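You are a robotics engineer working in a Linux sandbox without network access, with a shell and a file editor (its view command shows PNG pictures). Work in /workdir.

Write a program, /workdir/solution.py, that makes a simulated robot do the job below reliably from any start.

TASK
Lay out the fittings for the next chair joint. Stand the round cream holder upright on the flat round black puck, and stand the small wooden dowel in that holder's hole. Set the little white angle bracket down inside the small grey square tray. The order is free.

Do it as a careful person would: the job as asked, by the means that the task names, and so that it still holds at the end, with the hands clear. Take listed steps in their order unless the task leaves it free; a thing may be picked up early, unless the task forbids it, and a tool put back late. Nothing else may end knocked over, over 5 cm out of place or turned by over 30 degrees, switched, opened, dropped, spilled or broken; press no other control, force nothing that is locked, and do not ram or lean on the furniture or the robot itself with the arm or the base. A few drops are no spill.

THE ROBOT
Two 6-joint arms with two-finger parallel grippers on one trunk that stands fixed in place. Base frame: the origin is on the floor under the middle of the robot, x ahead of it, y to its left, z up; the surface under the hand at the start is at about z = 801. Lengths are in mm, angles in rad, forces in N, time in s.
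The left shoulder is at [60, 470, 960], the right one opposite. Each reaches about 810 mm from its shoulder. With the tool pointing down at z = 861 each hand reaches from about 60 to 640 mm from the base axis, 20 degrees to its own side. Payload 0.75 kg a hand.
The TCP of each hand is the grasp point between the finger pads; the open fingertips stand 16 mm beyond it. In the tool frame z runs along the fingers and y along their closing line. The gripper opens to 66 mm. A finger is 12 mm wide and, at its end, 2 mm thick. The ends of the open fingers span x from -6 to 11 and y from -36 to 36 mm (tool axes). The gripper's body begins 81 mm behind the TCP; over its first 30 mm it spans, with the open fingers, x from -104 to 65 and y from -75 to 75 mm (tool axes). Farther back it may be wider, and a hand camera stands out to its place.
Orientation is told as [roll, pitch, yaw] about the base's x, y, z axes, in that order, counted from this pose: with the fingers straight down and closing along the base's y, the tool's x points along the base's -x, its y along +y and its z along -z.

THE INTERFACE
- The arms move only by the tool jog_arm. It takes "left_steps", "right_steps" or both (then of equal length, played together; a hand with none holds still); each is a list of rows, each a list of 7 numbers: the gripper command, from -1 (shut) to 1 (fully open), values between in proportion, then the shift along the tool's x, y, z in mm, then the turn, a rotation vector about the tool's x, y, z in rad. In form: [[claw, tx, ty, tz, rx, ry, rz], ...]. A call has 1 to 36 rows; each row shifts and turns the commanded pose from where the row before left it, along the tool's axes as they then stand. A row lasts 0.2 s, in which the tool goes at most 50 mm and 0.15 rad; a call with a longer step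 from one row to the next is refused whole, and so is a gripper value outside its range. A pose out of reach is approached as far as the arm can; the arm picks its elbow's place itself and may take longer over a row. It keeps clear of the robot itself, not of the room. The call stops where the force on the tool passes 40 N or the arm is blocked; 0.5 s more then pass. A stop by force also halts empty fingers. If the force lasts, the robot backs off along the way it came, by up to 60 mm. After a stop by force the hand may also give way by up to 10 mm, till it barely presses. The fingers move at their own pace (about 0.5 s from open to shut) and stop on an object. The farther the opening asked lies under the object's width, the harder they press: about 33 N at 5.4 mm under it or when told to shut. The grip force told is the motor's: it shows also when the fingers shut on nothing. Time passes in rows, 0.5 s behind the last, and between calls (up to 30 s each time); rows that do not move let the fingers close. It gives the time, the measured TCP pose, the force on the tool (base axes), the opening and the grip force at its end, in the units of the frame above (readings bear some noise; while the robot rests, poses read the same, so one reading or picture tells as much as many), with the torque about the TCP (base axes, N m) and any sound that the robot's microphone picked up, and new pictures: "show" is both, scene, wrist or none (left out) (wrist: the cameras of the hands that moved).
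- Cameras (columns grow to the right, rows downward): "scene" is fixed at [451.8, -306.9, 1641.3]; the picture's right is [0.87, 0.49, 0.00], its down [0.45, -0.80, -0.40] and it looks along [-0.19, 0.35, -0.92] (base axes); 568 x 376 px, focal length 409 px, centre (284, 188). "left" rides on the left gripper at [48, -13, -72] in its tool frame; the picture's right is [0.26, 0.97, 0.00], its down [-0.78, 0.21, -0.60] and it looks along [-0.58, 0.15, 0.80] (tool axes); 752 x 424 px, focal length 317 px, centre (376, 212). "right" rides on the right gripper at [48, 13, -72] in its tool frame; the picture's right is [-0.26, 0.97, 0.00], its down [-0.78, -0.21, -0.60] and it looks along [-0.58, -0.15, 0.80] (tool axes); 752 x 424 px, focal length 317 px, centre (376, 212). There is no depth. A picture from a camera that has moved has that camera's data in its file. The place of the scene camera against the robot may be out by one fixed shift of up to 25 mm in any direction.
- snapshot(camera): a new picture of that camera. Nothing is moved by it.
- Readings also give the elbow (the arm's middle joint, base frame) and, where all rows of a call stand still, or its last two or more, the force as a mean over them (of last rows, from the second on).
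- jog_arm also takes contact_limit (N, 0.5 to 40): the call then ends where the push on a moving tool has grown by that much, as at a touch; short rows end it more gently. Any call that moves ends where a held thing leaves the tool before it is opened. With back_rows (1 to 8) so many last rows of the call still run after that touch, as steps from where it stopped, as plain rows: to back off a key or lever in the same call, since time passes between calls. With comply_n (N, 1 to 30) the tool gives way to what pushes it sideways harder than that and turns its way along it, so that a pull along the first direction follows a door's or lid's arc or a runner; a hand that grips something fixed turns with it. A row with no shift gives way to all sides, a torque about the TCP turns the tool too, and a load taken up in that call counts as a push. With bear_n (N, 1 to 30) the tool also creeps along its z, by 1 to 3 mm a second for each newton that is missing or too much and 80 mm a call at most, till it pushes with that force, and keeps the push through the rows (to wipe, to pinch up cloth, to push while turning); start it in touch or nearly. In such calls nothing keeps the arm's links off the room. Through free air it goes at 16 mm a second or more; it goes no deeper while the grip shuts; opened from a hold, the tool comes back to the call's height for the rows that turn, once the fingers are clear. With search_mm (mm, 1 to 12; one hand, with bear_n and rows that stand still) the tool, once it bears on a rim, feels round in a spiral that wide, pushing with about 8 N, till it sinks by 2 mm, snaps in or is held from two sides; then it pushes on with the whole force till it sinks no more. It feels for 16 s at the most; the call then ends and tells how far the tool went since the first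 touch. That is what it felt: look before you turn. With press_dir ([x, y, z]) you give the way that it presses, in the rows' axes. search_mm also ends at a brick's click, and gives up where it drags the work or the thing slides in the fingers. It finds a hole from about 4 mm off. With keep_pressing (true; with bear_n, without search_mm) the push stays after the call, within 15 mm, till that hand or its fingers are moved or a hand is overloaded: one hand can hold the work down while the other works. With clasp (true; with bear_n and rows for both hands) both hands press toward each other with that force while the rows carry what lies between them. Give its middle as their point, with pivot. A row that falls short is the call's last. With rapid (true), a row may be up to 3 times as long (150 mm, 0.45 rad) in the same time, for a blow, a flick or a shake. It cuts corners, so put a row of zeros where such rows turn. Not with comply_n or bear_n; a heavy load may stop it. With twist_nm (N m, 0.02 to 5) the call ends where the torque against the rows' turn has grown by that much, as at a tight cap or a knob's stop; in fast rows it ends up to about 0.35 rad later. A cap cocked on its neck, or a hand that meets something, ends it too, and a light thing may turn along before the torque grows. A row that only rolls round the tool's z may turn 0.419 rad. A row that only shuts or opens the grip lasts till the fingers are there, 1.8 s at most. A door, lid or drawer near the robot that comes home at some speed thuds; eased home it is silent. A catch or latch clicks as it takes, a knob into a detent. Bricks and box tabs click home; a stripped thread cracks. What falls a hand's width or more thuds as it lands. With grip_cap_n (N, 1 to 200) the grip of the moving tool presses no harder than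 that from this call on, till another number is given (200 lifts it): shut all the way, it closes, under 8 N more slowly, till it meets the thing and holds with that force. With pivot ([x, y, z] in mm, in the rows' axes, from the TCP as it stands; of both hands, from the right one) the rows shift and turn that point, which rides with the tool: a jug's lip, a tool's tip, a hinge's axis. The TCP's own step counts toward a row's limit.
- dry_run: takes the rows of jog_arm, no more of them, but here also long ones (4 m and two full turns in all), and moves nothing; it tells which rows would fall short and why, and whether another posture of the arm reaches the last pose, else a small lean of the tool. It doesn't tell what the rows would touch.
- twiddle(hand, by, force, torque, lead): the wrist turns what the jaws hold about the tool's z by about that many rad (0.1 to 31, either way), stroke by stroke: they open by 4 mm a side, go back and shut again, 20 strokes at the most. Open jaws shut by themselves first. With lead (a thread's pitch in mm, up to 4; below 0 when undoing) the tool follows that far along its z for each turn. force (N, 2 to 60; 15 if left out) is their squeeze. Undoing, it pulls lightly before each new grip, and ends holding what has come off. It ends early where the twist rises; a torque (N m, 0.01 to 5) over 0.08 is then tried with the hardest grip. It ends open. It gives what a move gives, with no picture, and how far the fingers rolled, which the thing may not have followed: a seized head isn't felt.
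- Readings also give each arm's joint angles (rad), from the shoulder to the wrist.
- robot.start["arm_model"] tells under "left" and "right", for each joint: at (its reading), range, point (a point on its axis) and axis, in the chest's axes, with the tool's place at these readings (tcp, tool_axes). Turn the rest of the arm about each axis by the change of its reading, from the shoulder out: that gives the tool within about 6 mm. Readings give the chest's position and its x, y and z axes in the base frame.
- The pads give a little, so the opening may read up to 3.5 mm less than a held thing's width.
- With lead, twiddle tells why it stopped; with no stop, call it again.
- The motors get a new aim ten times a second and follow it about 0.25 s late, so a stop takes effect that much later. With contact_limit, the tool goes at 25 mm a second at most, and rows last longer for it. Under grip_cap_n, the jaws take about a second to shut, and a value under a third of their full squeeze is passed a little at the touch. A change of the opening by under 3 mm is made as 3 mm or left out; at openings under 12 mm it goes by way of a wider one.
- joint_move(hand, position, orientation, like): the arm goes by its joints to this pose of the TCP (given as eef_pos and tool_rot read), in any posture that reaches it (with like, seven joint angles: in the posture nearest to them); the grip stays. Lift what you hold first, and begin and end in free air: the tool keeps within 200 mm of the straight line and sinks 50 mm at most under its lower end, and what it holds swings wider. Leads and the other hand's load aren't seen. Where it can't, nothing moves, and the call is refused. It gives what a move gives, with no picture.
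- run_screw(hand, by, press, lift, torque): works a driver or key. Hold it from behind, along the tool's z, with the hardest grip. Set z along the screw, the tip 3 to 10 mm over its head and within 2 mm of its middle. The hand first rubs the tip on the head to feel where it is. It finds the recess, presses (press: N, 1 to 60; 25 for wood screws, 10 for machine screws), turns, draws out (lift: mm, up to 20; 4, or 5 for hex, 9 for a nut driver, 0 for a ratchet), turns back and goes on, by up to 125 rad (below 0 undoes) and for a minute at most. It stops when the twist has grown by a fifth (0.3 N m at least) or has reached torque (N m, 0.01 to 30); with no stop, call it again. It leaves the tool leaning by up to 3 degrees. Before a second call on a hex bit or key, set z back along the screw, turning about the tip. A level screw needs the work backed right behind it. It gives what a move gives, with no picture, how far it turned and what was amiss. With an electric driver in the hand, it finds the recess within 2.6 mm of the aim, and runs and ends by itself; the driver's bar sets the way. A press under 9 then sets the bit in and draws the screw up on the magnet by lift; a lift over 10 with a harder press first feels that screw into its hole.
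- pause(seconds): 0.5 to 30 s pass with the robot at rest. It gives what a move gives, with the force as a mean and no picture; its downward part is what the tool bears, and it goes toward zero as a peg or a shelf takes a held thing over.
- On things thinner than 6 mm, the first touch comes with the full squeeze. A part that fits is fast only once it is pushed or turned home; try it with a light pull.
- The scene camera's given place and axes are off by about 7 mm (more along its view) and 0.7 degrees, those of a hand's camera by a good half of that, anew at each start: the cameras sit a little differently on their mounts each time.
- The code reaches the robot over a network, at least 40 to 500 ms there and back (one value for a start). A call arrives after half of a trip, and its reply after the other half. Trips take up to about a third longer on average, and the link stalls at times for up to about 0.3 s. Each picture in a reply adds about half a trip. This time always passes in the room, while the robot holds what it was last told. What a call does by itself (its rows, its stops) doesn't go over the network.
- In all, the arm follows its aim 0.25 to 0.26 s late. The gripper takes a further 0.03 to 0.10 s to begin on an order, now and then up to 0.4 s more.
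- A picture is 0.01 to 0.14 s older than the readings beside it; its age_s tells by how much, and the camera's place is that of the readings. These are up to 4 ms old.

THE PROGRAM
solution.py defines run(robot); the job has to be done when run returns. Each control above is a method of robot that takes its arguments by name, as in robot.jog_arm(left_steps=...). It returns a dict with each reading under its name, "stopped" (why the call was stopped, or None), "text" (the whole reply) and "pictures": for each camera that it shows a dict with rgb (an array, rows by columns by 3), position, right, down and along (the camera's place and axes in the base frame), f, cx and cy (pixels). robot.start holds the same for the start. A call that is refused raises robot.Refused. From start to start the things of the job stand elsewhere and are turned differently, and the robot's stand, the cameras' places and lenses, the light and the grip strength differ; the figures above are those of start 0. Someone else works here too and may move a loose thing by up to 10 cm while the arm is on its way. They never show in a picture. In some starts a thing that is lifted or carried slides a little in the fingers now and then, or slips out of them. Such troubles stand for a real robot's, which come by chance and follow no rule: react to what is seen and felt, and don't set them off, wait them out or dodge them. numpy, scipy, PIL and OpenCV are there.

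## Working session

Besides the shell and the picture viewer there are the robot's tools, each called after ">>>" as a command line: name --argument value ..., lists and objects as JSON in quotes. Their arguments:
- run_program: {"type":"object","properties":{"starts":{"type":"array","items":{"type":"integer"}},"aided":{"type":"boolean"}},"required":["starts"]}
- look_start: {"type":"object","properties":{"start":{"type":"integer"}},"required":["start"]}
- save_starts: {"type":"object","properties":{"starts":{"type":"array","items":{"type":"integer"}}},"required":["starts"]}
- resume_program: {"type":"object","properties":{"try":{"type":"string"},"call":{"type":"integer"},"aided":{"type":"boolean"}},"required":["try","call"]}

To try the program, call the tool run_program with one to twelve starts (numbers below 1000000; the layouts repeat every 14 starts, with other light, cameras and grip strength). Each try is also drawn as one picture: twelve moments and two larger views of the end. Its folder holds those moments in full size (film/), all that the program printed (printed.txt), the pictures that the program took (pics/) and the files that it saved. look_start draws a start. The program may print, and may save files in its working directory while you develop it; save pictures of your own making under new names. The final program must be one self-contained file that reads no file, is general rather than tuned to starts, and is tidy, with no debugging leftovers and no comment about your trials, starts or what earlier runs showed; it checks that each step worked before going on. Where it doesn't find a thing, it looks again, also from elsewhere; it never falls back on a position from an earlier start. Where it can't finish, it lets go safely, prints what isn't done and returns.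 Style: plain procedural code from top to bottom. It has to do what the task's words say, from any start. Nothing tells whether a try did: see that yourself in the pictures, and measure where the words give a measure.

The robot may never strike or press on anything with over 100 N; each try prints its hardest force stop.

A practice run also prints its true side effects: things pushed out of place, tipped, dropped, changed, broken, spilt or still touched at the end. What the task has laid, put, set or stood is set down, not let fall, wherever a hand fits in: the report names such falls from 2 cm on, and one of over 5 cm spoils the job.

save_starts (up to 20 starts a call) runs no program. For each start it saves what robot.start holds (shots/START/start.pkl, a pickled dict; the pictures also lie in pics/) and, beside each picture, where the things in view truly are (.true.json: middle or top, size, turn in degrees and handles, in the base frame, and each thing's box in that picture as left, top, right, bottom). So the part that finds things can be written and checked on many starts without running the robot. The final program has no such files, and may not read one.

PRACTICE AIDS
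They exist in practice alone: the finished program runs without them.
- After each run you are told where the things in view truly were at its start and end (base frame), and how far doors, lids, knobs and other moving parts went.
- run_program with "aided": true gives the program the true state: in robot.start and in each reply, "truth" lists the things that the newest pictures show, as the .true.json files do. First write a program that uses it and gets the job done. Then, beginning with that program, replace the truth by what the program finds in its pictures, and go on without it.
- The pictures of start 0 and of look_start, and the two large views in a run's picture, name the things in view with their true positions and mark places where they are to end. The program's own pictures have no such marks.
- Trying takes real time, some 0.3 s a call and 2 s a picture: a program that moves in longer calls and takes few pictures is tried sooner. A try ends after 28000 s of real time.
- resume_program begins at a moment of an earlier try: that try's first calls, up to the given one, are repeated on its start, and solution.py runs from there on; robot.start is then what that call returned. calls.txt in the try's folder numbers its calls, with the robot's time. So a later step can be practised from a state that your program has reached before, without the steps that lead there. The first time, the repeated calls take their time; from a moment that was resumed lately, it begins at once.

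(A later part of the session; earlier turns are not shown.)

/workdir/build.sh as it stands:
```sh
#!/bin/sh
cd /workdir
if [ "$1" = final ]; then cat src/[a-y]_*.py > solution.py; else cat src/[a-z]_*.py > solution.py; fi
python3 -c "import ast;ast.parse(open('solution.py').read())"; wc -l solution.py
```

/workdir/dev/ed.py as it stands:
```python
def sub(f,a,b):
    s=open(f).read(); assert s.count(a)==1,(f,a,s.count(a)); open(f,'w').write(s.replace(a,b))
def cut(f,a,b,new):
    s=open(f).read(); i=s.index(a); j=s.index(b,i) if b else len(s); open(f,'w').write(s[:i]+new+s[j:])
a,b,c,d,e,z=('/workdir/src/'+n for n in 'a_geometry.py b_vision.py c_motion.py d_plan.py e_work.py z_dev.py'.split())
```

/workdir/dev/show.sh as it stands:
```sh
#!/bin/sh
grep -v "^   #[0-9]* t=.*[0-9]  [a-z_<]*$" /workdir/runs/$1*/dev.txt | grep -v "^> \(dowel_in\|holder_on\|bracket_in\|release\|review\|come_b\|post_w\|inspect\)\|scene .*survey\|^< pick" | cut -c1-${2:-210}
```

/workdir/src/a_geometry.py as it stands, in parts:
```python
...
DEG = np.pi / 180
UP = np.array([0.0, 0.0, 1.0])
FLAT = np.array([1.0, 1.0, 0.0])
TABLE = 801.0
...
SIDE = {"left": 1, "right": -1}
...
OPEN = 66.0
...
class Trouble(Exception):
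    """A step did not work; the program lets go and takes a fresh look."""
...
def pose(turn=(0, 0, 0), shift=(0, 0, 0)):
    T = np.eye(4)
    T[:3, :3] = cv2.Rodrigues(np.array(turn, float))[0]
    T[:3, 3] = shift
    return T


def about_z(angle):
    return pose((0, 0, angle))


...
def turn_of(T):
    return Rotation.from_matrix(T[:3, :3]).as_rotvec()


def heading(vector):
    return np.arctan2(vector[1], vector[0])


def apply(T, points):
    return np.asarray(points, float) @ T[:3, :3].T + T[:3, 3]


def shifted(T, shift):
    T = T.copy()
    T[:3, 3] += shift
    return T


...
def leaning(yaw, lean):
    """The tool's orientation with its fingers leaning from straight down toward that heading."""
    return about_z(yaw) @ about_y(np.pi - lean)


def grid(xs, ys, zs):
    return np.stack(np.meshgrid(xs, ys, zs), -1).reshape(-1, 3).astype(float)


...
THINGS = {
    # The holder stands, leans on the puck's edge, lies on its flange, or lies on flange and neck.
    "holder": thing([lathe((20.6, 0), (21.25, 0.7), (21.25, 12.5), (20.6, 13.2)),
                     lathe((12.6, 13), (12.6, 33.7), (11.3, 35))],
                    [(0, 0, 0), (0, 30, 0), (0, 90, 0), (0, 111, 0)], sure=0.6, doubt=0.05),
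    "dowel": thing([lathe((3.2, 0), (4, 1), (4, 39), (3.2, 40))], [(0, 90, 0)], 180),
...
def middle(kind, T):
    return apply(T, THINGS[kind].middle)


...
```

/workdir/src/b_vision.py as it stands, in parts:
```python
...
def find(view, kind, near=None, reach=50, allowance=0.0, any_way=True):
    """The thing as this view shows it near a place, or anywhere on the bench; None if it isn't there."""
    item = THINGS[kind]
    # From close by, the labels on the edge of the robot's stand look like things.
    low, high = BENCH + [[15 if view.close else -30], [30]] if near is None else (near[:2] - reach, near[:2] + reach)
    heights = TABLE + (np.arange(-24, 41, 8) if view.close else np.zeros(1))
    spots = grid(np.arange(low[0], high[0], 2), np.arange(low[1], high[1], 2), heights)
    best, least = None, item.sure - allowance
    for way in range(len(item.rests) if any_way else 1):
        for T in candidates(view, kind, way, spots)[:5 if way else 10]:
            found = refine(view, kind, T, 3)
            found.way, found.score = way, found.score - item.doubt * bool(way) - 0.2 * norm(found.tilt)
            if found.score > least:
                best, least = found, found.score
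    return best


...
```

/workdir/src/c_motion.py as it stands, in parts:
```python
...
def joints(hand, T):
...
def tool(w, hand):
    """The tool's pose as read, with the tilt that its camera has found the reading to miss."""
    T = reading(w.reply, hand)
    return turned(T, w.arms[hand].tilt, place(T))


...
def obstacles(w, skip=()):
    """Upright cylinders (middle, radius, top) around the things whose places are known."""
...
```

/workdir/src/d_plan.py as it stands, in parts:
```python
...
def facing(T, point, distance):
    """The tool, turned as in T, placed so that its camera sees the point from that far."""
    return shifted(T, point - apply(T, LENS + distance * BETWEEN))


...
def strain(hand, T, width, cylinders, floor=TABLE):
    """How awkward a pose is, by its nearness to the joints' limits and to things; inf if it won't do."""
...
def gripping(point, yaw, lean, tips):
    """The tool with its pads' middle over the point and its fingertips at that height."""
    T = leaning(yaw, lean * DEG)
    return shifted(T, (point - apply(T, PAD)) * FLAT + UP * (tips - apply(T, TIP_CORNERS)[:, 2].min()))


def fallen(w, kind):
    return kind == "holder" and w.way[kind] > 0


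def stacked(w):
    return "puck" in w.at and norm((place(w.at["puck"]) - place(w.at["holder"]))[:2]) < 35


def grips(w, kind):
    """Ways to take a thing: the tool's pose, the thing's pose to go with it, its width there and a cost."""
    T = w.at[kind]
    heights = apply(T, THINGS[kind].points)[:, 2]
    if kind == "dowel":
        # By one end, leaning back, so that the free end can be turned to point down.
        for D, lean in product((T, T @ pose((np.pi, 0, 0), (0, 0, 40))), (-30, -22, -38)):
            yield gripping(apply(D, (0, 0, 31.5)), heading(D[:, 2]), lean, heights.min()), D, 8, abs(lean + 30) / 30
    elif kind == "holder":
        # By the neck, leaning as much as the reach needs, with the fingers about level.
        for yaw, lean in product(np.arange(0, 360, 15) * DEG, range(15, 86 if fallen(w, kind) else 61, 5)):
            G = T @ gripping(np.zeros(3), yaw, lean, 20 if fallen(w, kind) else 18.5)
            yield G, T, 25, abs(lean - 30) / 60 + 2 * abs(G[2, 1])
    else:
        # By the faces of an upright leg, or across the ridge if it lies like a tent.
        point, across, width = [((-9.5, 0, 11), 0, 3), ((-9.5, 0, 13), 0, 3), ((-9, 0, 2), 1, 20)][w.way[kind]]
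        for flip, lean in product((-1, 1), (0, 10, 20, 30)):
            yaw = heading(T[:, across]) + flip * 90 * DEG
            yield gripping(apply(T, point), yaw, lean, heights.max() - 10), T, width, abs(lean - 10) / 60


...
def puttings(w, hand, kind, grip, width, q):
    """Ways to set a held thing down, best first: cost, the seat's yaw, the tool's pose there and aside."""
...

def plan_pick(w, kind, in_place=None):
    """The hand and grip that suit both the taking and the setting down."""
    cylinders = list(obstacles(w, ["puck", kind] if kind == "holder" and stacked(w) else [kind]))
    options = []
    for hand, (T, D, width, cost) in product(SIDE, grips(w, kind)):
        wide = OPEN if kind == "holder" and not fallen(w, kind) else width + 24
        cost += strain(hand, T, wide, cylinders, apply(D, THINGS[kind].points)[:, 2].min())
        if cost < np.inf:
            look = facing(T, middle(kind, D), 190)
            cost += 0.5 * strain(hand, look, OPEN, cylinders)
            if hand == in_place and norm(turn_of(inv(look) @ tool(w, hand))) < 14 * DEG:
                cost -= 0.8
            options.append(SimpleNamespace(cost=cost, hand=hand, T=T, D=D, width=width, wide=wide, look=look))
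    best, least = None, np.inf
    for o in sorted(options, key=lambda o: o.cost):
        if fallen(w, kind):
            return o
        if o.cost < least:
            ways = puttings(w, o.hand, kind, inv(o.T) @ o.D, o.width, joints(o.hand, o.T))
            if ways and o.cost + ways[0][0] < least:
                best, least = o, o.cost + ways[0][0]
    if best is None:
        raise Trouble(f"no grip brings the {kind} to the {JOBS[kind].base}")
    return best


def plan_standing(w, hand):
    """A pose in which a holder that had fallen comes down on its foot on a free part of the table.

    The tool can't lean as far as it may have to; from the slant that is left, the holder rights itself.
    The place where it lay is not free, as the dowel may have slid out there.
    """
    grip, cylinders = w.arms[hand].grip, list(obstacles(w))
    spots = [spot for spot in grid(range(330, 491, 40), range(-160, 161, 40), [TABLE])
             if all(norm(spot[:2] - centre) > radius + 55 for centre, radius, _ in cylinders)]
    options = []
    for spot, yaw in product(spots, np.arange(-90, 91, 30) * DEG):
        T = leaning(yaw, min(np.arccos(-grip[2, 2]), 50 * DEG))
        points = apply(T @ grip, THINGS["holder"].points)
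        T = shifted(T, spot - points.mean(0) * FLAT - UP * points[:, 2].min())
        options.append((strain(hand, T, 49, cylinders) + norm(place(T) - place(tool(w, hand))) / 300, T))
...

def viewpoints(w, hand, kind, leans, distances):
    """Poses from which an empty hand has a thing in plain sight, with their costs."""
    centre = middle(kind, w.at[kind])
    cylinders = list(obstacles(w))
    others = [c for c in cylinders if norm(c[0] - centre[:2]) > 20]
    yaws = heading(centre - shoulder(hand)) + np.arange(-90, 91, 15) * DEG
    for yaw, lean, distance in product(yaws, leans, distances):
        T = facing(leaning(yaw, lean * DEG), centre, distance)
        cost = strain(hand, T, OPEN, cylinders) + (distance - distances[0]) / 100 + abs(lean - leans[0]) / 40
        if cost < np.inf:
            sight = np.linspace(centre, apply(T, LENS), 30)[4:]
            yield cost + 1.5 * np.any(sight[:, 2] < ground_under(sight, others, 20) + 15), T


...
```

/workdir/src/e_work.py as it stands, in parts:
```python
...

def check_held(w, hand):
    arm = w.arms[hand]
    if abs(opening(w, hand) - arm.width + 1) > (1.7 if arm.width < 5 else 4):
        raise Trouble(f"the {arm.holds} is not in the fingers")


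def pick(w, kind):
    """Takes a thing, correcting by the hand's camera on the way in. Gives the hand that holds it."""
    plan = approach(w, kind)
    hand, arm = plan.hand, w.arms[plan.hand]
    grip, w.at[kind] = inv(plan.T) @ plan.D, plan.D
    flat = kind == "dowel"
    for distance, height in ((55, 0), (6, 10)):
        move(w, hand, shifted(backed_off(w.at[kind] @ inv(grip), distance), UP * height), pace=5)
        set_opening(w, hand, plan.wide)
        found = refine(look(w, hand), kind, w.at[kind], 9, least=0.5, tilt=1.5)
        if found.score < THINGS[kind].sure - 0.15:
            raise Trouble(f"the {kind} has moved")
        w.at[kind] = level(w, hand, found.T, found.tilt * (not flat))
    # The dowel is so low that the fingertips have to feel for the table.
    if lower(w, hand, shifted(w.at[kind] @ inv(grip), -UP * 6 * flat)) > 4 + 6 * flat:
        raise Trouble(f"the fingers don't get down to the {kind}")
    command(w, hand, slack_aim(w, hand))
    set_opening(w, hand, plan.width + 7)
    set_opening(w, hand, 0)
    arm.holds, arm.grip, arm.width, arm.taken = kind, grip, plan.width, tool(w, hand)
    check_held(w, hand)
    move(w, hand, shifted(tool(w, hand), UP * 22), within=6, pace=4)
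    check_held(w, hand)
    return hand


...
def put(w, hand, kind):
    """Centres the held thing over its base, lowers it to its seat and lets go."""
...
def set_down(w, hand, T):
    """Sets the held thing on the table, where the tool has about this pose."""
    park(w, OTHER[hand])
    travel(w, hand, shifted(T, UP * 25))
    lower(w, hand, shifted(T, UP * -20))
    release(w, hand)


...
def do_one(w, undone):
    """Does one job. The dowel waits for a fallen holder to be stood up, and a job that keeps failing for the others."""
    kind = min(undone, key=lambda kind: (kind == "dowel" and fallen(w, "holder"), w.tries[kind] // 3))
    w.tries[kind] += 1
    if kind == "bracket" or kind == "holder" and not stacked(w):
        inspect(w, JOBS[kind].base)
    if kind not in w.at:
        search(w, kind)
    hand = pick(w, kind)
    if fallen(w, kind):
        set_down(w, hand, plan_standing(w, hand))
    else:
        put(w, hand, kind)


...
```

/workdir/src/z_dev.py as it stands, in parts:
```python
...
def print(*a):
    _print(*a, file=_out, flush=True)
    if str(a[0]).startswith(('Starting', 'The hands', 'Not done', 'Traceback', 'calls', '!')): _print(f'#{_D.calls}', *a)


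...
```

```bash
cd /workdir && dev/show.sh 028_start46 190 | head -150
```

```text
  fit #0 fingers 1.00 | [-2.  -2.9  1.1][-0.   0.1  0.2] find_mount
  fit #0 fingers 0.77 | [  5.8  -4.6 -12. ][ 0.2  0.  -0.5] find_mount
  find #16 left holder 1.8s 0.69 way 3 [596.7  73.6 816.2] tilt [-1.5  1.7 -0. ] true [597.  62. 820.] err [-0.3 11.6 -3.8] spot<inspect<review
< review = ['dowel', 'holder', 'bracket']
  find #21 left holder 1.7s 0.77 way 3 [591.3  73.8 816.2] tilt [-1.6  0.7 -0. ] true [597.  62. 820.] err [-5.7 11.8 -3.8] without_others<inspect<do_one
  find #21 left puck 0.3s 0.97 way 0 [593.6  11.5 800.9] tilt [-0.7  2.6  0. ] true [586.   1. 808.] err [ 7.6 10.5 -7.1] spot<inspect<do_one
> pick holder
  find #25 left holder 1.8s 0.83 way 3 [596.5  63.8 824.8] tilt [-1.9  0.1 -0. ] true [597.  62. 820.] err [-0.5  1.8  4.8] spot<approach<pick
  fit #29 holder 0.85 | [ 1.7 -0.1 -1.4][-0.3  0.3 -0.4] refine<pick<do_one
       holder [598.3  66.6 821.9] true [597.  62. 820.] err [1.3 4.6 1.9]
  fit #32 holder 0.89 | [ 1.  -0.3  1.5][ 0.1 -0.  -0. ] refine<pick<do_one
       holder [599.6  66.5 823.3] true [597.  62. 820.] err [2.6 4.5 3.3]
   #38 lower [600.1  83.2 827.6] 4.4/10.0 1.2/9.9 1.1/7.7 0.6/6.8 2.1/4.8 1.2/-1.6 F [22.9, -9.1, 3.6] pick<do_one
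   #67 lower [489.1 120.  823.5] 2.3/50.1 2.9/50.1 2.9/49.6 1.6/46.4 1.6/46.5 1.6/45.4 1.5/44.1 0.3/42.0 0.6/39.7 1.0/39.5 1.3/38.5 0.6/36.8 0.8/35.9 0.6/34.5 0.5/32.4 0.7/29.6 0.7/27.4 0.4/
  find #81 left holder 1.9s 0.90 way 0 [471.7 122.9 816.5] tilt [-0.2 -0.5 -0. ] true [473. 110. 819.] err [-1.3 12.9 -2.5] spot<inspect<review
< dowel_in_holder = False
< holder_on_puck = False
< review = ['dowel', 'holder', 'bracket']
> search dowel
  find #85 left holder 1.4s 0.95 way 0 [464.9 112.3 820.9] tilt [-0.7  3.9  0. ] true [473. 110. 819.] err [-8.1  2.3  1.9] without_others<search<do_one
  find #85 left dowel 0.7s 0.99 way 0 [585.5  88.  804.2] tilt [-0.3  0.1  0. ] true [597.  82. 805.] err [-11.5   6.   -0.8] search<do_one
> pick dowel
Starting afresh: no grip brings the dowel to the holder.
  find #91 left holder 2.4s 0.93 way 0 [471.6 122.9 816.7] tilt [-0.4 -0.1 -0. ] true [473. 110. 819.] err [-1.4 12.9 -2.3] spot<inspect<review
< dowel_in_holder = False
< holder_on_puck = False
< review = ['dowel', 'holder', 'bracket']
> search dowel
  find #95 left holder 1.6s 0.83 way 3 [464.7 115.5 803.6] tilt [3.2 2.  0. ] true [473. 110. 819.] err [ -8.3   5.5 -15.4] without_others<search<do_one
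  find #95 left dowel 1.2s NONE search<do_one
  find #98 left holder 2.5s 0.94 way 0 [458.8 124.6 824.7] tilt [-1.8  1.8 -0. ] true [473. 110. 819.] err [-14.2  14.6   5.7] without_others<search<do_one
  find #98 left dowel 1.1s 0.99 way 0 [591.8  91.1 798. ] tilt [-0. -0. -0.] true [597.  82. 805.] err [-5.2  9.1 -7. ] search<do_one
> pick dowel
Starting afresh: no grip brings the dowel to the holder.
  find #105 left holder 2.1s 0.92 way 0 [467.2 119.7 817.9] tilt [ 0.1  0.  -0. ] true [473. 110. 819.] err [-5.8  9.7 -1.1] spot<inspect<review
< dowel_in_holder = False
< holder_on_puck = False
< review = ['dowel', 'holder', 'bracket']
> search dowel
  find #110 left holder 1.5s 0.80 way 0 [473.1 106.4 819.3] tilt [-2.   1.8 -0. ] true [473. 110. 819.] err [ 0.1 -3.6  0.3] without_others<search<do_one
  find #110 left dowel 0.5s NONE search<do_one
  find #116 right holder 0.0s NONE without_others<search<do_one
  find #116 right dowel 0.6s 0.91 way 0 [610.7  81.2 797.3] tilt [ 0.7 -0.3 -0. ] true [597.  82. 805.] err [13.7 -0.8 -7.7] search<do_one
> pick dowel
Starting afresh: no grip brings the dowel to the holder.
  find #123 left holder 2.2s 0.91 way 0 [467.4 120.9 817.7] tilt [-0.2  0.6  0. ] true [473. 110. 819.] err [-5.6 10.9 -1.3] spot<inspect<review
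< dowel_in_holder = False
< holder_on_puck = False
< review = ['dowel', 'holder', 'bracket']
  find #131 right holder 0.4s NONE without_others<inspect<do_one
  find #131 right puck 0.2s 0.96 way 0 [540.6 -34.6 798.2] tilt [-1.2  0.7 -0. ] true [534. -41. 808.] err [ 6.6  6.4 -9.8] spot<inspect<do_one
> pick holder
  find #137 left holder 2.3s 0.92 way 0 [466.4 120.3 817.9] tilt [-0.   0.4  0. ] true [473. 110. 819.] err [-6.6 10.3 -1.1] spot<approach<pick
  fit #140 holder 0.91 | [ 5.3  0.9 -1.5][-0.6 -0.2  5.2] refine<pick<do_one
       holder [472.1 121.2 816.9] true [473. 110. 819.] err [-0.9 11.2 -2.1]
  fit #143 holder 0.95 | [ 0.9 -2.8  0.9][ 0.3 -0.4  1.3] refine<pick<do_one
       holder [472.9 118.9 817.8] true [473. 110. 819.] err [-0.1  8.9 -1.2]
   #153 lower [468.8 117.1 836.6] 5.0/12.3 4.1/10.4 0.7/9.9 1.1/8.2 1.9/5.0 0.8/3.4 1.4/3.9 1.5/3.9 0.5/1.1 0.6/-0.6 F [-0.7, 1.0, 4.5] pick<do_one
> put left holder
  fit #162 holder 0.92 | [ 0.3 -0.9 -1.2][ 1.   0.8 -0. ] come_beside<put<do_one
       holder [552.4 100.9 845.3] true [551.  94. 843.] err [1.4 6.9 2.3]
  find #162 left puck 0.3s 0.99 way 0 [541.9 -48.1 810.8] tilt [-0.9  2.  -0. ] true [534. -41. 808.] err [ 7.9 -7.1  2.8] spot<come_beside<put
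  find #165 right puck 0.2s 0.98 way 0 [554.  -34.6 800.8] tilt [ 1.  -0.6 -0. ] true [534. -41. 808.] err [20.   6.4 -7.2] post_watcher<put<do_one
  find #167 right puck 0.2s 0.98 way 0 [553.6 -34.9 800.8] tilt [ 1.  -0.5  0. ] true [534. -41. 808.] err [19.6  6.1 -7.2] post_watcher<put<do_one
  fit #169 holder 0.96 #169 holder 0.82 #169 puck 0.99 #169 puck 0.96 | [ 1.  -1.4 -1.2][-1.  -0.9  0. ] [-6.4 11.4 -0.6][-0.6  0.2  0.6] [-0.7 13.2 -2.2][-1.5  0.4  0.2] watch<put<do_one
       holder [542.8 -50.3 848.6] true [539. -57. 848.] err [3.8 6.7 0.6]
       puck [537.4 -35.8 807.6] true [534. -41. 808.] err [ 3.4  5.2 -0.4]
  fit #173 holder 0.97 #173 holder 0.78 #173 puck 0.97 #173 puck 0.99 | [-0.2  0.3  0.2][ 0.1  0.  -0. ] [0.4 0.2 1.8][-0.3 -0.2  0.4] [ 3.   0.7 -0.4][-0.3  0.5 -0.4] watch<put<do_one
       holder [537.  -34.  839.4] true [533. -41. 839.] err [4.  7.  0.4]
       puck [538.  -34.9 809.4] true [534. -41. 808.] err [4.  6.1 1.4]
   #182 lower [534.4 -29.  848.8] 1.1/11.5 1.8/6.5 1.3/6.4 1.2/6.3 2.6/6.2 2.6/5.6 0.8/5.5 0.5/5.4 0.3/5.5 F [2.5, -4.5, 4.5] put<do_one
  find #199 right holder 1.3s 0.87 way 0 [541.8 -38.7 830.2] tilt [ 1.  -2.3  0. ] true [535. -42. 833.] err [ 6.8  3.3 -2.8] spot<inspect<review
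< dowel_in_holder = False
< holder_on_puck = True
< review = ['dowel', 'bracket']
  find #204 right tray 0.4s 0.90 way 0 [444.4 -11.8 804.4] tilt [ 0. -0.  0.] true [439. -18. 809.] err [ 5.4  6.2 -4.6] spot<inspect<do_one
> pick bracket
  find #207 right holder 0.0s NONE without_others<approach<pick
  find #207 right tray 0.0s NONE without_others<approach<pick
  find #207 right bracket 0.9s 0.97 way 0 [ 513.3 -206.3  803.2] tilt [ 1.8 -0.2  0. ] true [ 504. -198.  812.] err [ 9.3 -8.3 -8.8] spot<approach<pick
  fit #210 bracket 0.98 | [-1.8  3.  -0.8][-0.8 -0.3 -0.2] refine<pick<do_one
       bracket [ 511.2 -206.4  804.5] true [ 504. -198.  812.] err [ 7.2 -8.4 -7.5]
  fit #213 bracket 0.95 | [-0.2  2.2 -0.1][-0.7 -0.4 -0.3] refine<pick<do_one
       bracket [ 510.6 -203.4  803.9] true [ 504. -198.  812.] err [ 6.6 -5.4 -8.1]
   #219 lower [ 518.3 -197.8  822.9] 1.3/13.3 1.3/10.9 1.8/6.9 1.4/4.1 1.2/2.4 0.0/0.3 F [-14.8, -10.3, 3.4] pick<do_one
> put right bracket
  fit #227 bracket 0.98 | [ 2.1  1.8 -2.2][ 1.8 -1.8 -0.2] come_beside<put<do_one
       bracket [ 435.1 -106.3  851.9] true [ 427. -112.  864.] err [  8.1   5.7 -12.1]
  find #227 right tray 0.5s 0.91 way 0 [448.5 -10.5 808.3] tilt [ 0.2 -0.4 -0. ] true [439. -18. 809.] err [ 9.5  7.5 -0.7] spot<come_beside<put
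  fit #229 bracket 0.94 #229 tray 0.91 | [-0.7 -0.1  0.7][ 0.4 -0.3 -0.3] [-2.9 -1.9 -2.1][-0.3  0.2 -0.4] [0. 0. 0.][0. 0. 0.] watch<put<do_one
       bracket [448.6 -11.5 837.6] true [441. -17. 850.] err [  7.6   5.5 -12.4]
       tray [445.1 -12.6 805.7] true [439. -18. 809.] err [ 6.1  5.4 -3.3]
  fit #231 bracket 0.94 #231 tray 0.89 | [-0.5 -0.   0.6][ 0.1  0.  -0.2] [-0.6 -0.1  1.1][-0.8  0.  -0.4] [0. 0. 0.][0. 0. 0.] watch<put<do_one
       bracket [445.4 -11.3 828.8] true [438. -17. 841.] err [  7.4   5.7 -12.2]
       tray [444.7 -12.2 806.8] true [439. -18. 809.] err [ 5.7  5.8 -2.2]
   #245 lower [439.9  -4.3 819.7] 0.2/27.9 1.2/23.0 1.3/19.6 0.4/17.7 0.4/15.8 0.1/13.6 0.6/12.5 1.9/12.1 0.8/9.4 0.4/7.9 0.3/7.0 0.4/6.6 0.4/6.4 0.6/6.0 F [5.3, 6.3, 7.8] put<do_one
  find #256 right holder 1.6s 0.91 way 0 [538.9 -36.3 830.8] tilt [ 2. -2. -0.] true [535. -42. 833.] err [ 3.9  5.7 -2.2] spot<inspect<review
< dowel_in_holder = False
< holder_on_puck = True
  find #260 right tray 0.4s 0.91 way 0 [443.7  -8.1 803.8] tilt [ 0.  -0.1 -0. ] true [438. -14. 809.] err [ 5.7  5.9 -5.2] spot<inspect<review
  find #260 right bracket 1.1s 0.89 way 0 [444.8 -11.8 805.7] tilt [-2.3  2.   0. ] true [439. -18. 817.] err [  5.8   6.2 -11.3] bracket_in_tray<review
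< bracket_in_tray = True
< review = ['dowel']
Not done: the dowel does not stand in the holder.
calls 263 cpu 110
```

View /workdir/runs/028_start46/film.png

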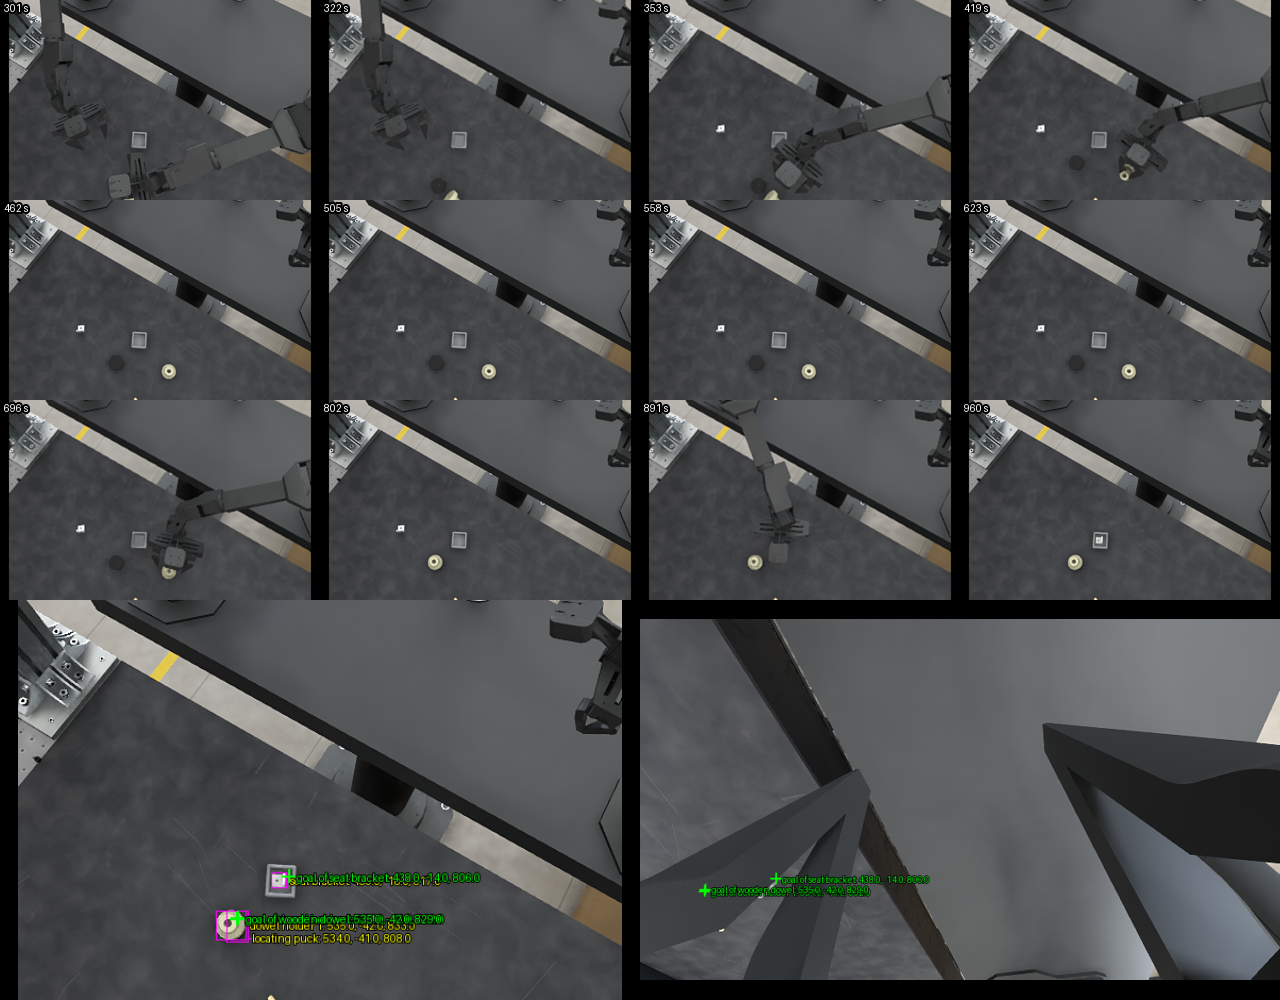

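```bash
cd /workdir/dev && python3 - <<'E'
from ed import *
sub(b,"    # From close by, the labels on the edge of the robot's stand look like things.\n","    # Over the bench's near edge a hand's camera sees marks on the floor that look like things.\n")
E
cat > t_cov.py <<'E'
from ld import *
def world(at):
    w=SimpleNamespace(at=at,way={k:0 for k in at},arms={})
    for h,s in SIDE.items():
        M=pose(shift=(48,-13*s,-72)); M[:3,:3]=np.array([[0.26*s,0.97,0],[-0.78,0.21*s,-0.6],[-0.58,0.15*s,0.8]]).T
        u,_,v=np.linalg.svd(M[:3,:3]); M[:3,:3]=u@v
        w.arms[h]=SimpleNamespace(mount=M,tilt=np.zeros(3))
    return w
def at(kind,x,y,yaw=0,way=0): return shifted(about_z(yaw*DEG)@THINGS[kind].rests[way],(x,y,TABLE))
if __name__=='__main__':
    for y in range(300,-101,-50):
        row=[]
        for x in range(280,661,50):
            s=''
            for yaw in range(0,180,20):
                w=world({'dowel':at('dowel',x,y,yaw),'holder':at('holder',390,-60 if y>30 else 120)})
                ok=0
                for hand,(T,D,width,cost) in product(SIDE,grips(w,'dowel')):
                    c=strain(hand,T,32,list(obstacles(w,['dowel'])))
                    if c<np.inf:
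                        ok=max(ok,1)
                        if strain(hand,facing(T,middle('dowel',D),190),OPEN,list(obstacles(w,['dowel'])))<np.inf: ok=2
                s+='.o#'[ok]
            row.append(s)
        print(f'{y:5d}',' '.join(row))
    print('     ',' '.join(f'{x:9d}' for x in range(280,661,50)))
E
python3 t_cov.py; grep -h -i "moved" ../runs/0*/printed.txt | sort | uniq -c | sort -rn | head -5
```

```text
  300 ######### ######### ######### ######### ######### #######oo #####o... ####.....
  250 ######### ######### ######### ######### ######### ########o ####o..#. ###....#.
  200 ######### ######### ######### ######### #######o# ######### ###o##### ###..####
  150 ######### ######### ######### ######### #######.# #######o# ###.##### ##...####
  100 ######### ######### ######### #######o# #######.# ###o###.# ##..###o# #....####
   50 ######### ######### ######### ######### ##o####.# #o..###.# #....##.# ......#.#
    0 ######### ######### ######### ######### #######.# ##o####.# .#.#..#.# .........
  -50 ######### ######### ######### ######### ##.###### ##.###### ##.##.... .#.#.....
 -100 ######### ######### ######### ##o###### ##.###### ##.###o## ##o###..# #####....
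            280       330       380       430       480       530       580       630
      2 Starting afresh: the bracket has moved.
      2 #426 Trying again: the bracket has moved.
      1 Trying again: the bracket has moved.
      1 #693 Starting afresh: the holder has moved.
      1 #69 Starting afresh: the bracket has moved.
```

```bash
cd /workdir/dev && python3 - <<'E'
from ed import *
sub(d,'''        # By one end, leaning back, so that the free end can be turned to point down.
        for D, lean in product((T, T @ pose((np.pi, 0, 0), (0, 0, 40))), (-30, -22, -38)):''','''        # By one end, and best leaning back, so that the free end can be turned to point down.
        for D, lean in product((T, T @ pose((np.pi, 0, 0), (0, 0, 40))), (-30, -22, -38, 0, 15, 30, 45)):''')
cut(d,'def plan_pick(','def viewpoints(','''def plan_pick(w, kind, in_place=None):
    """The hand and grip that suit both the taking and the setting down; failing that, the taking alone."""
    cylinders = list(obstacles(w, ["puck", kind] if kind == "holder" and stacked(w) else [kind]))
    options = []
    for hand, (T, D, width, cost) in product(SIDE, grips(w, kind)):
        wide = OPEN if kind == "holder" and not fallen(w, kind) else width + 24
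        look = facing(T, middle(kind, D), 190)
        cost += strain(hand, T, wide, cylinders, apply(D, THINGS[kind].points)[:, 2].min())
        cost += 0.5 * strain(hand, look, OPEN, cylinders)
        if cost < np.inf:
            cost -= 0.8 * (hand == in_place and norm(turn_of(inv(look) @ tool(w, hand))) < 14 * DEG)
            options.append(SimpleNamespace(cost=cost, hand=hand, T=T, D=D, width=width, wide=wide, look=look))
    if not options:
        raise Trouble(f"the {kind} can't be gripped where it is")
    options.sort(key=lambda o: o.cost)
    best, least = options[0], np.inf
    for o in options:
        if o.cost < least and not fallen(w, kind):
            ways = puttings(w, o.hand, kind, inv(o.T) @ o.D, o.width, joints(o.hand, o.T))
            if ways and o.cost + ways[0][0] < least:
                best, least = o, o.cost + ways[0][0]
    best.direct = least < np.inf
    return best


def plan_stopover(w, hand, kind):
    """A pose in which the held thing comes down on a free part of the table that both hands reach well.

    A fallen holder comes down on its foot; where the tool can't lean far enough for that, it rights itself.
    The place where it lay does not count as free, as the dowel may have slid out there.
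    """
    arm, cylinders = w.arms[hand], list(obstacles(w))
    up = arm.grip[:3, 2] if kind == "holder" else arm.taken[2, :3]
    spots = [spot for spot in grid(range(290, 451, 40), range(-200, 201, 40), [TABLE])
             if all(norm(spot[:2] - centre) > radius + 55 for centre, radius, _ in cylinders)]
    options = []
    for spot, yaw in product(spots, np.arange(0, 360, 30) * DEG):
        T = leaning(yaw, min(np.arctan2(-up[0], -up[2]), 50 * DEG))
        points = apply(T @ arm.grip, THINGS[kind].points)
        T = shifted(T, spot - points.mean(0) * FLAT - UP * points[:, 2].min())
        options.append((strain(hand, T, arm.width + 24, cylinders) + norm(spot[:2] - (390, 0)) / 150, T))
    cost, T = min(options, key=lambda option: option[0], default=(np.inf, None))
    if cost == np.inf:
        raise Trouble(f"there is no room to set the {kind} down")
    return T


''')
sub(e,'''Gives the hand that holds it."""''','''Gives the plan that it followed."""''')
sub(e,'''    check_held(w, hand)
    return hand
''','''    check_held(w, hand)
    return plan
''')
sub(e,'''    hand = pick(w, kind)
    if fallen(w, kind):
        set_down(w, hand, plan_standing(w, hand))
    else:
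        put(w, hand, kind)
''','''    plan = pick(w, kind)
    if plan.direct:
        put(w, plan.hand, kind)
    else:
        set_down(w, plan.hand, plan_stopover(w, plan.hand, kind))
''')
E
cat > t_cov2.py <<'E'
from t_cov import *
for y in range(300,-101,-100):
    row=[]
    for x in range(380,681,50):
        s=''
        for yaw in range(0,180,20):
            w=world({'dowel':at('dowel',x,y,yaw),'holder':at('holder',390,-60 if y>30 else 120)})
            try:
                p=plan_pick(w,'dowel'); lean=np.arctan2(-p.T[2,0],-p.T[2,2])/DEG
                s+=('#' if lean<-5 else '?') if p.direct else 'r'
            except Trouble: s+='.'
        row.append(s)
    print(f'{y:5d}',' '.join(row),flush=True)
print('     ',' '.join(f'{x:9d}' for x in range(380,681,50)))
E
time python3 t_cov2.py; cd ..; ./build.sh
```

```text
  300 ######### ######### ######### #######rr #####...r ####..... ###......
  200 ######### ######### #######r# ######### ###.##### ###..#### ##.....#r
  100 ######### #######r# #######r# ###.###r# ##..###r# #....#### .......##
    0 ######### ######### #######r# ##r####r# .#.#..#.# ......... .........
 -100 ######### ##r###### ##r###### ##r###.## ##r###..# #####.... .##......
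            380       430       480       530       580       630       680
1455 solution.py
real	0m8.782s
user	0m8.889s
sys	0m0.048s
```

>>> resume_program --try "020_start46" --call 141 --aided true

```text
start 46: the program ran to its end; ended at 914 s after 254 calls; force stops 0; side effects: none; picture: runs/029_start46/film.png
truly, at the start (base frame, mm): dowel holder 1 middle [390.0, 73.0, 819.0], turned 82.0 degrees; locating puck middle [586.0, 1.0, 808.0], turned -32.0 degrees; wooden dowel middle [430.0, 150.0, 805.0], turned -90.0 degrees; hole of dowel holder 1 top [390.0, 73.0, 815.0], turned 82.0 degrees; seat bracket middle [504.0, -198.0, 812.0], turned -146.0 degrees; bracket nest top [439.0, -18.0, 806.0], turned -62.0 degrees; bracket tray middle [439.0, -18.0, 809.0], turned -62.0 degrees; taped riser block middle [602.0, 562.0, 881.0], turned -90.0 degrees
truly, at the end (base frame, mm): dowel holder 1 middle [536.0, -40.0, 833.0], turned -29.0 degrees; locating puck middle [534.0, -41.0, 808.0], turned -29.0 degrees; wooden dowel middle [598.0, 82.0, 805.0], turned -14.0 degrees; hole of dowel holder 1 top [536.0, -40.0, 829.0], turned -29.0 degrees; seat bracket middle [440.0, -19.0, 817.0], turned -59.0 degrees; bracket nest top [438.0, -14.0, 806.0], turned -60.0 degrees
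#85 Starting afresh: the dowel can't be gripped where it is.
#98 Starting afresh: the dowel can't be gripped where it is.
#114 Starting afresh: the dowel can't be gripped where it is.
#253 Not done: the dowel does not stand in the holder.
#253 calls 253 cpu 91
```

```bash
cd /workdir/dev && cat > t_dbg.py <<'E'
from t_cov import *
w=world({'dowel':at('dowel',597,82,-14),'holder':at('holder',390,-60)})
for hand,(T,D,width,cost) in product(SIDE,grips(w,'dowel')):
    look=facing(T,middle('dowel',D),190)
    lean=np.arctan2(-T[2,0],-T[2,2])/DEG
    print(hand,round(lean),round(heading(D[:,2])/DEG),joints(hand,T)*(-SIDE[hand],1,1,1,1,1),round(strain(hand,T,32,[]),2),joints(hand,look)*(-SIDE[hand],1,1,1,1,1),round(strain(hand,look,66,[]),2))
E
python3 t_dbg.py
```

```text
left -30 -14 [ 0.57  1.53  0.   -0.19  2.1  -0.38] inf [ 0.56  1.42  0.   -0.2   2.21 -0.4 ] inf
left -22 -14 [ 0.58  1.52  0.   -0.13  1.99 -0.37] inf [ 0.58  1.39  0.   -0.14  2.11 -0.39] inf
left -38 -14 [ 0.56  1.56  0.   -0.24  2.21 -0.4 ] inf [ 0.55  1.45  0.   -0.25  2.32 -0.42] inf
left 0 -14 [ 0.62  1.49  0.    0.    1.65 -0.37] inf [ 0.64  1.34  0.    0.    1.8  -0.4 ] inf
left 15 -14 [ 0.65  1.49  0.    0.1   1.41 -0.41] inf [ 0.69  1.08  0.54  0.12  1.29 -0.47] 2.25
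left 30 -14 [ 0.68  1.23  0.59  0.28  0.87 -0.57] 2.19 [ 0.75  0.84  1.11  0.36  0.76 -0.72] 0.3
left 45 -14 [ 0.72  1.1   0.95  0.76  0.49 -1.05] 1.64 [ 0.82  0.77  1.43  1.05  0.46 -1.43] 0.52
left -30 166 [0.71 1.1  0.84 0.33 0.75 2.49] 1.0 [0.72 0.95 0.81 0.29 0.92 2.55] 0.81
left -22 166 [0.69 1.2  0.61 0.19 0.99 2.62] 2.13 [0.68 1.15 0.39 0.17 1.26 2.68] 4.4
left -38 166 [0.73 1.05 1.   0.57 0.56 2.25] 1.47 [0.75 0.85 1.08 0.49 0.68 2.34] 0.42
left 0 166 [ 0.63  1.48  0.   -0.    1.66  2.75] inf [ 0.61  1.36  0.   -0.    1.78  2.77] inf
left 15 166 [ 0.6   1.5   0.   -0.1   1.89  2.76] inf [ 0.58  1.4   0.   -0.09  1.99  2.78] inf
left 30 166 [ 0.58  1.53  0.   -0.19  2.1   2.75] inf [ 0.55  1.46  0.   -0.18  2.18  2.77] inf
left 45 166 [ 0.56  1.57  0.   -0.3   2.31  2.71] inf [ 0.53  1.52  0.   -0.29  2.36  2.73] inf
right -30 -14 [0.67 1.54 0.   0.44 1.91 1.  ] inf [0.66 1.43 0.   0.45 2.01 1.04] inf
right -22 -14 [0.7  1.52 0.   0.32 1.84 1.  ] inf [0.7  1.41 0.   0.33 1.95 1.04] inf
right -38 -14 [0.65 1.56 0.   0.55 1.98 1.02] inf [0.63 1.46 0.   0.57 2.07 1.06] inf
right 0 -14 [ 0.78  1.5   0.   -0.    1.64  1.03] inf [ 0.83  1.38  0.   -0.    1.76  1.07] inf
right 15 -14 [ 0.84  1.5   0.   -0.23  1.52  1.09] inf [ 0.92  1.39  0.   -0.24  1.64  1.13] inf
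right 30 -14 [ 0.91  1.53  0.   -0.48  1.41  1.18] inf [ 1.01  1.43  0.   -0.5   1.54  1.23] inf
right 45 -14 [ 0.96  1.57  0.   -0.75  1.32  1.31] inf [ 1.1   1.51  0.   -0.77  1.45  1.36] inf
right -30 166 [ 0.94  1.53  0.   -0.49  1.42 -1.92] inf [ 0.96  1.4   0.   -0.49  1.54 -1.97] inf
right -22 166 [ 0.91  1.51  0.   -0.35  1.47 -1.98] inf [ 0.91  1.39  0.   -0.35  1.59 -2.03] inf
right -38 166 [ 0.98  1.55  0.   -0.63  1.37 -1.86] inf [ 1.01  1.43  0.   -0.63  1.49 -1.91] inf
right 0 166 [ 0.82  1.5   0.    0.    1.65 -2.08] inf [ 0.77  1.38  0.    0.    1.76 -2.12] inf
right 15 166 [ 0.76  1.51  0.    0.22  1.77 -2.11] inf [ 0.69  1.41  0.    0.22  1.88 -2.15] inf
right 30 166 [ 0.7   1.53  0.    0.44  1.9  -2.11] inf [ 0.63  1.46  0.    0.43  2.   -2.15] inf
right 45 166 [ 0.66  1.57  0.    0.67  2.02 -2.08] inf [ 0.58  1.52  0.    0.65  2.11 -2.12] inf
```

```bash
cd /workdir/dev && python3 - <<'E'
from ed import *
sub(d,'''        # By one end, and best leaning back, so that the free end can be turned to point down.
        for D, lean in product((T, T @ pose((np.pi, 0, 0), (0, 0, 40))), (-30, -22, -38, 0, 15, 30, 45)):
            yield gripping(apply(D, (0, 0, 31.5)), heading(D[:, 2]), lean, heights.min()), D, 8, abs(lean + 30) / 30
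''','''        # By one end, leaning back, so that the free end can be turned to point down.
        for D, lean in product((T, T @ pose((np.pi, 0, 0), (0, 0, 40))), (-30, -22, -38)):
            yield gripping(apply(D, (0, 0, 31.5)), heading(D[:, 2]), lean, heights.min()), D, 8, abs(lean + 30) / 30
        # End to end, which only serves to lay it somewhere better.
        for flip, lean in product((-1, 1), (0, 15, 30, 40)):
            yield gripping(middle(kind, T), heading(T[:, 2]) + flip * 90 * DEG, lean, heights.min()), T, 40, 0
''')
E
sed -i "s/s+=('#' if lean<-5 else '?') if p.direct else 'r'/s+=('#' if p.width==8 else '?') if p.direct else 'r' if p.width==40 else 'R'/" t_cov2.py
time python3 t_cov2.py; cd ..; ./build.sh
```

```text
  300 ######### ######### ######### #######rr #####rrrr ####rrrr. ###..rr..
  200 ######### ######### #######r# ######### ###r##### ###rr#### ##.rrr.#.
  100 ######### #######r# #######r# ###r###.# ##rr###.# #rrrr#### ...r...##
    0 ######### ######### #######r# ##r####r# .#r#rr#r# ......... .........
 -100 ######### ##r###### ##r###### ##.###r## ##.###rr# #####rrrr .##...r..
            380       430       480       530       580       630       680
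1458 solution.py
real	0m11.765s
user	0m11.882s
sys	0m0.048s
```

>>> resume_program --try "020_start46" --call 141 --aided true

```text
start 46: the program ran to its end; ended at 974 s after 320 calls; force stops 0; side effects: none; picture: runs/030_start46/film.png
truly, at the start (base frame, mm): dowel holder 1 middle [390.0, 73.0, 819.0], turned 82.0 degrees; locating puck middle [586.0, 1.0, 808.0], turned -32.0 degrees; wooden dowel middle [430.0, 150.0, 805.0], turned -90.0 degrees; hole of dowel holder 1 top [390.0, 73.0, 815.0], turned 82.0 degrees; seat bracket middle [504.0, -198.0, 812.0], turned -146.0 degrees; bracket nest top [439.0, -18.0, 806.0], turned -62.0 degrees; bracket tray middle [439.0, -18.0, 809.0], turned -62.0 degrees; taped riser block middle [602.0, 562.0, 881.0], turned -90.0 degrees
truly, at the end (base frame, mm): dowel holder 1 middle [536.0, -41.0, 833.0], turned -5.0 degrees; locating puck middle [533.0, -41.0, 808.0], turned -29.0 degrees; wooden dowel middle [535.0, -41.0, 849.0], turned 17.0 degrees; hole of dowel holder 1 top [536.0, -41.0, 829.0], turned -5.0 degrees; seat bracket middle [441.0, -20.0, 817.0], turned -61.0 degrees; bracket nest top [438.0, -14.0, 806.0], turned -61.0 degrees
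#319 calls 319 cpu 78
```

```bash
cd /workdir/dev && python3 - <<'E'
from ed import *
sub(d,'''        # End to end, which only serves to lay it somewhere better.
        for flip, lean in product((-1, 1), (0, 15, 30, 40)):
            yield gripping(middle(kind, T), heading(T[:, 2]) + flip * 90 * DEG, lean, heights.min()), T, 40, 0
''','''        # By its middle or end to end, which only serves to lay it somewhere better.
        for (turn, width), lean in product(((0, 8), (90, 40), (180, 8), (270, 40)), (0, 15, 30, 40)):
            yield gripping(middle(kind, T), heading(T[:, 2]) + turn * DEG, lean, heights.min()), T, width, 1
''')
E
sed -i "s/'#' if p.width==8 else/'#' if lean<-5 else/" t_cov2.py
time python3 t_cov2.py; cd ..; ./build.sh;  dev/show.sh 030_start46 190 | sed -n '/search dowel/,/review = /p' | head -40
```

```text
  300 ######### ######### ######### #######rr #####rrrR ####rrrr. ###..rr..
  200 ######### ######### #######r# ######### ###r##### ###rr#### ##.rrr.#?
  100 ######### #######R# #######R# ###r###R# ##rr###R# #rrrr#### ...r...##
    0 ######### ######### ######??# ##R###??? .#R#rr#?# ......... .........
 -100 ######### ##R###### ##R###### ##R###r## ##R###rr# #####rrrr .##...r..
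            380       430       480       530       580       630       680
1458 solution.py
> search dowel
  find #91 left holder 0.0s NONE without_others<search<do_one
  find #91 left dowel 0.6s 0.99 way 0 [615.7  95.5 779.7] tilt [-0.4 -0.2  0. ] true [609.  93. 805.] err [  6.7   2.5 -25.3] search<do_one
> pick dowel
  find #95 left holder 0.0s NONE without_others<approach<pick
  find #95 left dowel 0.3s 1.00 way 0 [611.4  95.  806.5] tilt [0.4 0.3 0. ] true [609.  93. 805.] err [2.4 2.  1.5] spot<approach<pick
  fit #99 dowel 1.00 | [-0.3  0.6 -1.2][0.2 0.1 0.2] refine<pick<do_one
       dowel [611.5  95.2 805.7] true [609.  93. 805.] err [2.5 2.2 0.7]
  fit #103 dowel 1.00 | [1.2 2.2 1.6][ 0.1  0.  -0.1] refine<pick<do_one
       dowel [612.8  97.4 807.3] true [609.  93. 805.] err [3.8 4.4 2.3]
   #118 lower [601.3 115.1 810.8] 3.1/18.5 3.4/17.6 1.3/15.6 0.9/13.1 0.7/11.0 0.4/11.3 0.6/8.2 0.9/7.4 3.3/7.8 3.2/7.4 2.4/7.2 2.0/7.1 1.6/7.2 1.0/7.5 0.7/7.2 F [13.7, -6.2, 3.0] pick<do_on
> put left dowel
  fit #127 dowel 0.99 | [ 1.4 -0.7 -3.1][-1.3 -2.7 -0. ] come_beside<put<do_one
       dowel [223.1 -69.5 871.2] true [215. -81. 874.] err [ 8.1 11.5 -2.8]
  find #127 left holder 0.1s 0.90 way 0 [335.9   3.  814.2] tilt [ 0.2  1.  -0. ] true [336. -13. 819.] err [-0.1 16.  -4.8] spot<come_beside<put
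  find #130 right holder 0.1s 0.82 way 0 [334.7 -10.6 812.9] tilt [ 1.7  1.2 -0. ] true [336. -13. 819.] err [-1.3  2.4 -6.1] post_watcher<put<do_one
  find #132 right holder 0.1s 0.81 way 0 [333.5 -12.8 813.6] tilt [0.3 1.1 0. ] true [336. -13. 819.] err [-2.5  0.2 -5.4] post_watcher<put<do_one
  fit #135 dowel 0.99 #135 dowel 0.95 #135 holder 0.96 #135 holder 0.84 | [ 0.2 -0.1  0.1][0.3 0.9 0. ] [ 5.2 -5.1  2.2][-0.3  0.6 -0.2] [ 3.3 -6.4  3.1][-0.3  0.5 -0.1] watch<put<do_one
       dowel [337.6   3.  871.9] true [330.  -8. 873.] err [ 7.6 11.  -1.1]
       holder [342.6  -2.2 818.3] true [336. -13. 819.] err [ 6.6 10.8 -0.7]
  fit #137 dowel 0.99 #137 dowel 0.95 #137 holder 0.92 #137 holder 0.83 | [ 0.4 -0.1 -0. ][0.1 0.3 0. ] [ 0.5 -0.4 -0.5][-0.2  0.3 -0.5] [ 0.2 -2.4  0.8][-0.3  0.2  0.1] watch<put<do_one
       dowel [344.2  -2.7 866.8] true [336. -14. 868.] err [ 8.2 11.3 -1.2]
       holder [344.   -2.2 818. ] true [336. -13. 819.] err [ 8.  10.8 -1. ]
   #172 lower [334.1   2.7 862.1] 1.2/28.7 1.3/28.7 1.5/28.8 1.2/28.5 0.9/26.4 0.8/26.6 0.9/26.4 2.1/24.7 0.6/26.1 0.9/26.1 0.9/25.0 1.0/25.1 0.9/24.9 0.1/23.8 0.4/23.9 0.3/23.1 0.3/22.3 0.3
  find #185 right holder 2.6s 0.82 way 0 [341.4  -8.2 816. ] tilt [ 1.5 -2.7  0. ] true [337. -14. 819.] err [ 4.4  5.8 -3. ] spot<inspect<review
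< dowel_in_holder = True
< holder_on_puck = False
< review = ['holder', 'bracket']
real	0m21.949s
user	0m21.884s
sys	0m0.092s
```

>>> resume_program --try "020_start49" --call 141 --aided true

```text
start 49: the program ran to its end; ended at 978 s after 355 calls; force stops 0; side effects: none; picture: runs/031_start49/film.png
truly, at the start (base frame, mm): dowel holder 1 middle [445.0, 120.0, 819.0], turned 10.0 degrees; locating puck middle [519.0, 22.0, 808.0], turned 103.0 degrees; wooden dowel middle [380.0, 150.0, 805.0], turned -90.0 degrees; hole of dowel holder 1 top [445.0, 120.0, 815.0], turned 10.0 degrees; seat bracket middle [357.0, -186.0, 812.0], turned -108.0 degrees; bracket nest top [417.0, -141.0, 806.0], turned 126.0 degrees; bracket tray middle [417.0, -141.0, 809.0], turned 126.0 degrees; taped riser block middle [552.0, 562.0, 881.0], turned -90.0 degrees
truly, at the end (base frame, mm): dowel holder 1 middle [519.0, 21.0, 833.0], turned 154.0 degrees; locating puck middle [518.0, 22.0, 808.0], turned 103.0 degrees; wooden dowel middle [519.0, 20.0, 849.0], turned 141.0 degrees; hole of dowel holder 1 top [519.0, 21.0, 829.0], turned 154.0 degrees; seat bracket middle [357.0, -188.0, 812.0], turned -110.0 degrees; bracket nest top [417.0, -141.0, 806.0], turned 126.0 degrees; bracket tray middle [417.0, -141.0, 809.0], turned 126.0 degrees
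#261 Starting afresh: the fingers don't get down to the bracket.
#296 Starting afresh: the fingers don't get down to the bracket.
#335 Starting afresh: the fingers don't get down to the bracket.
#354 Not done: the bracket is not in the tray.
#354 calls 354 cpu 102
```

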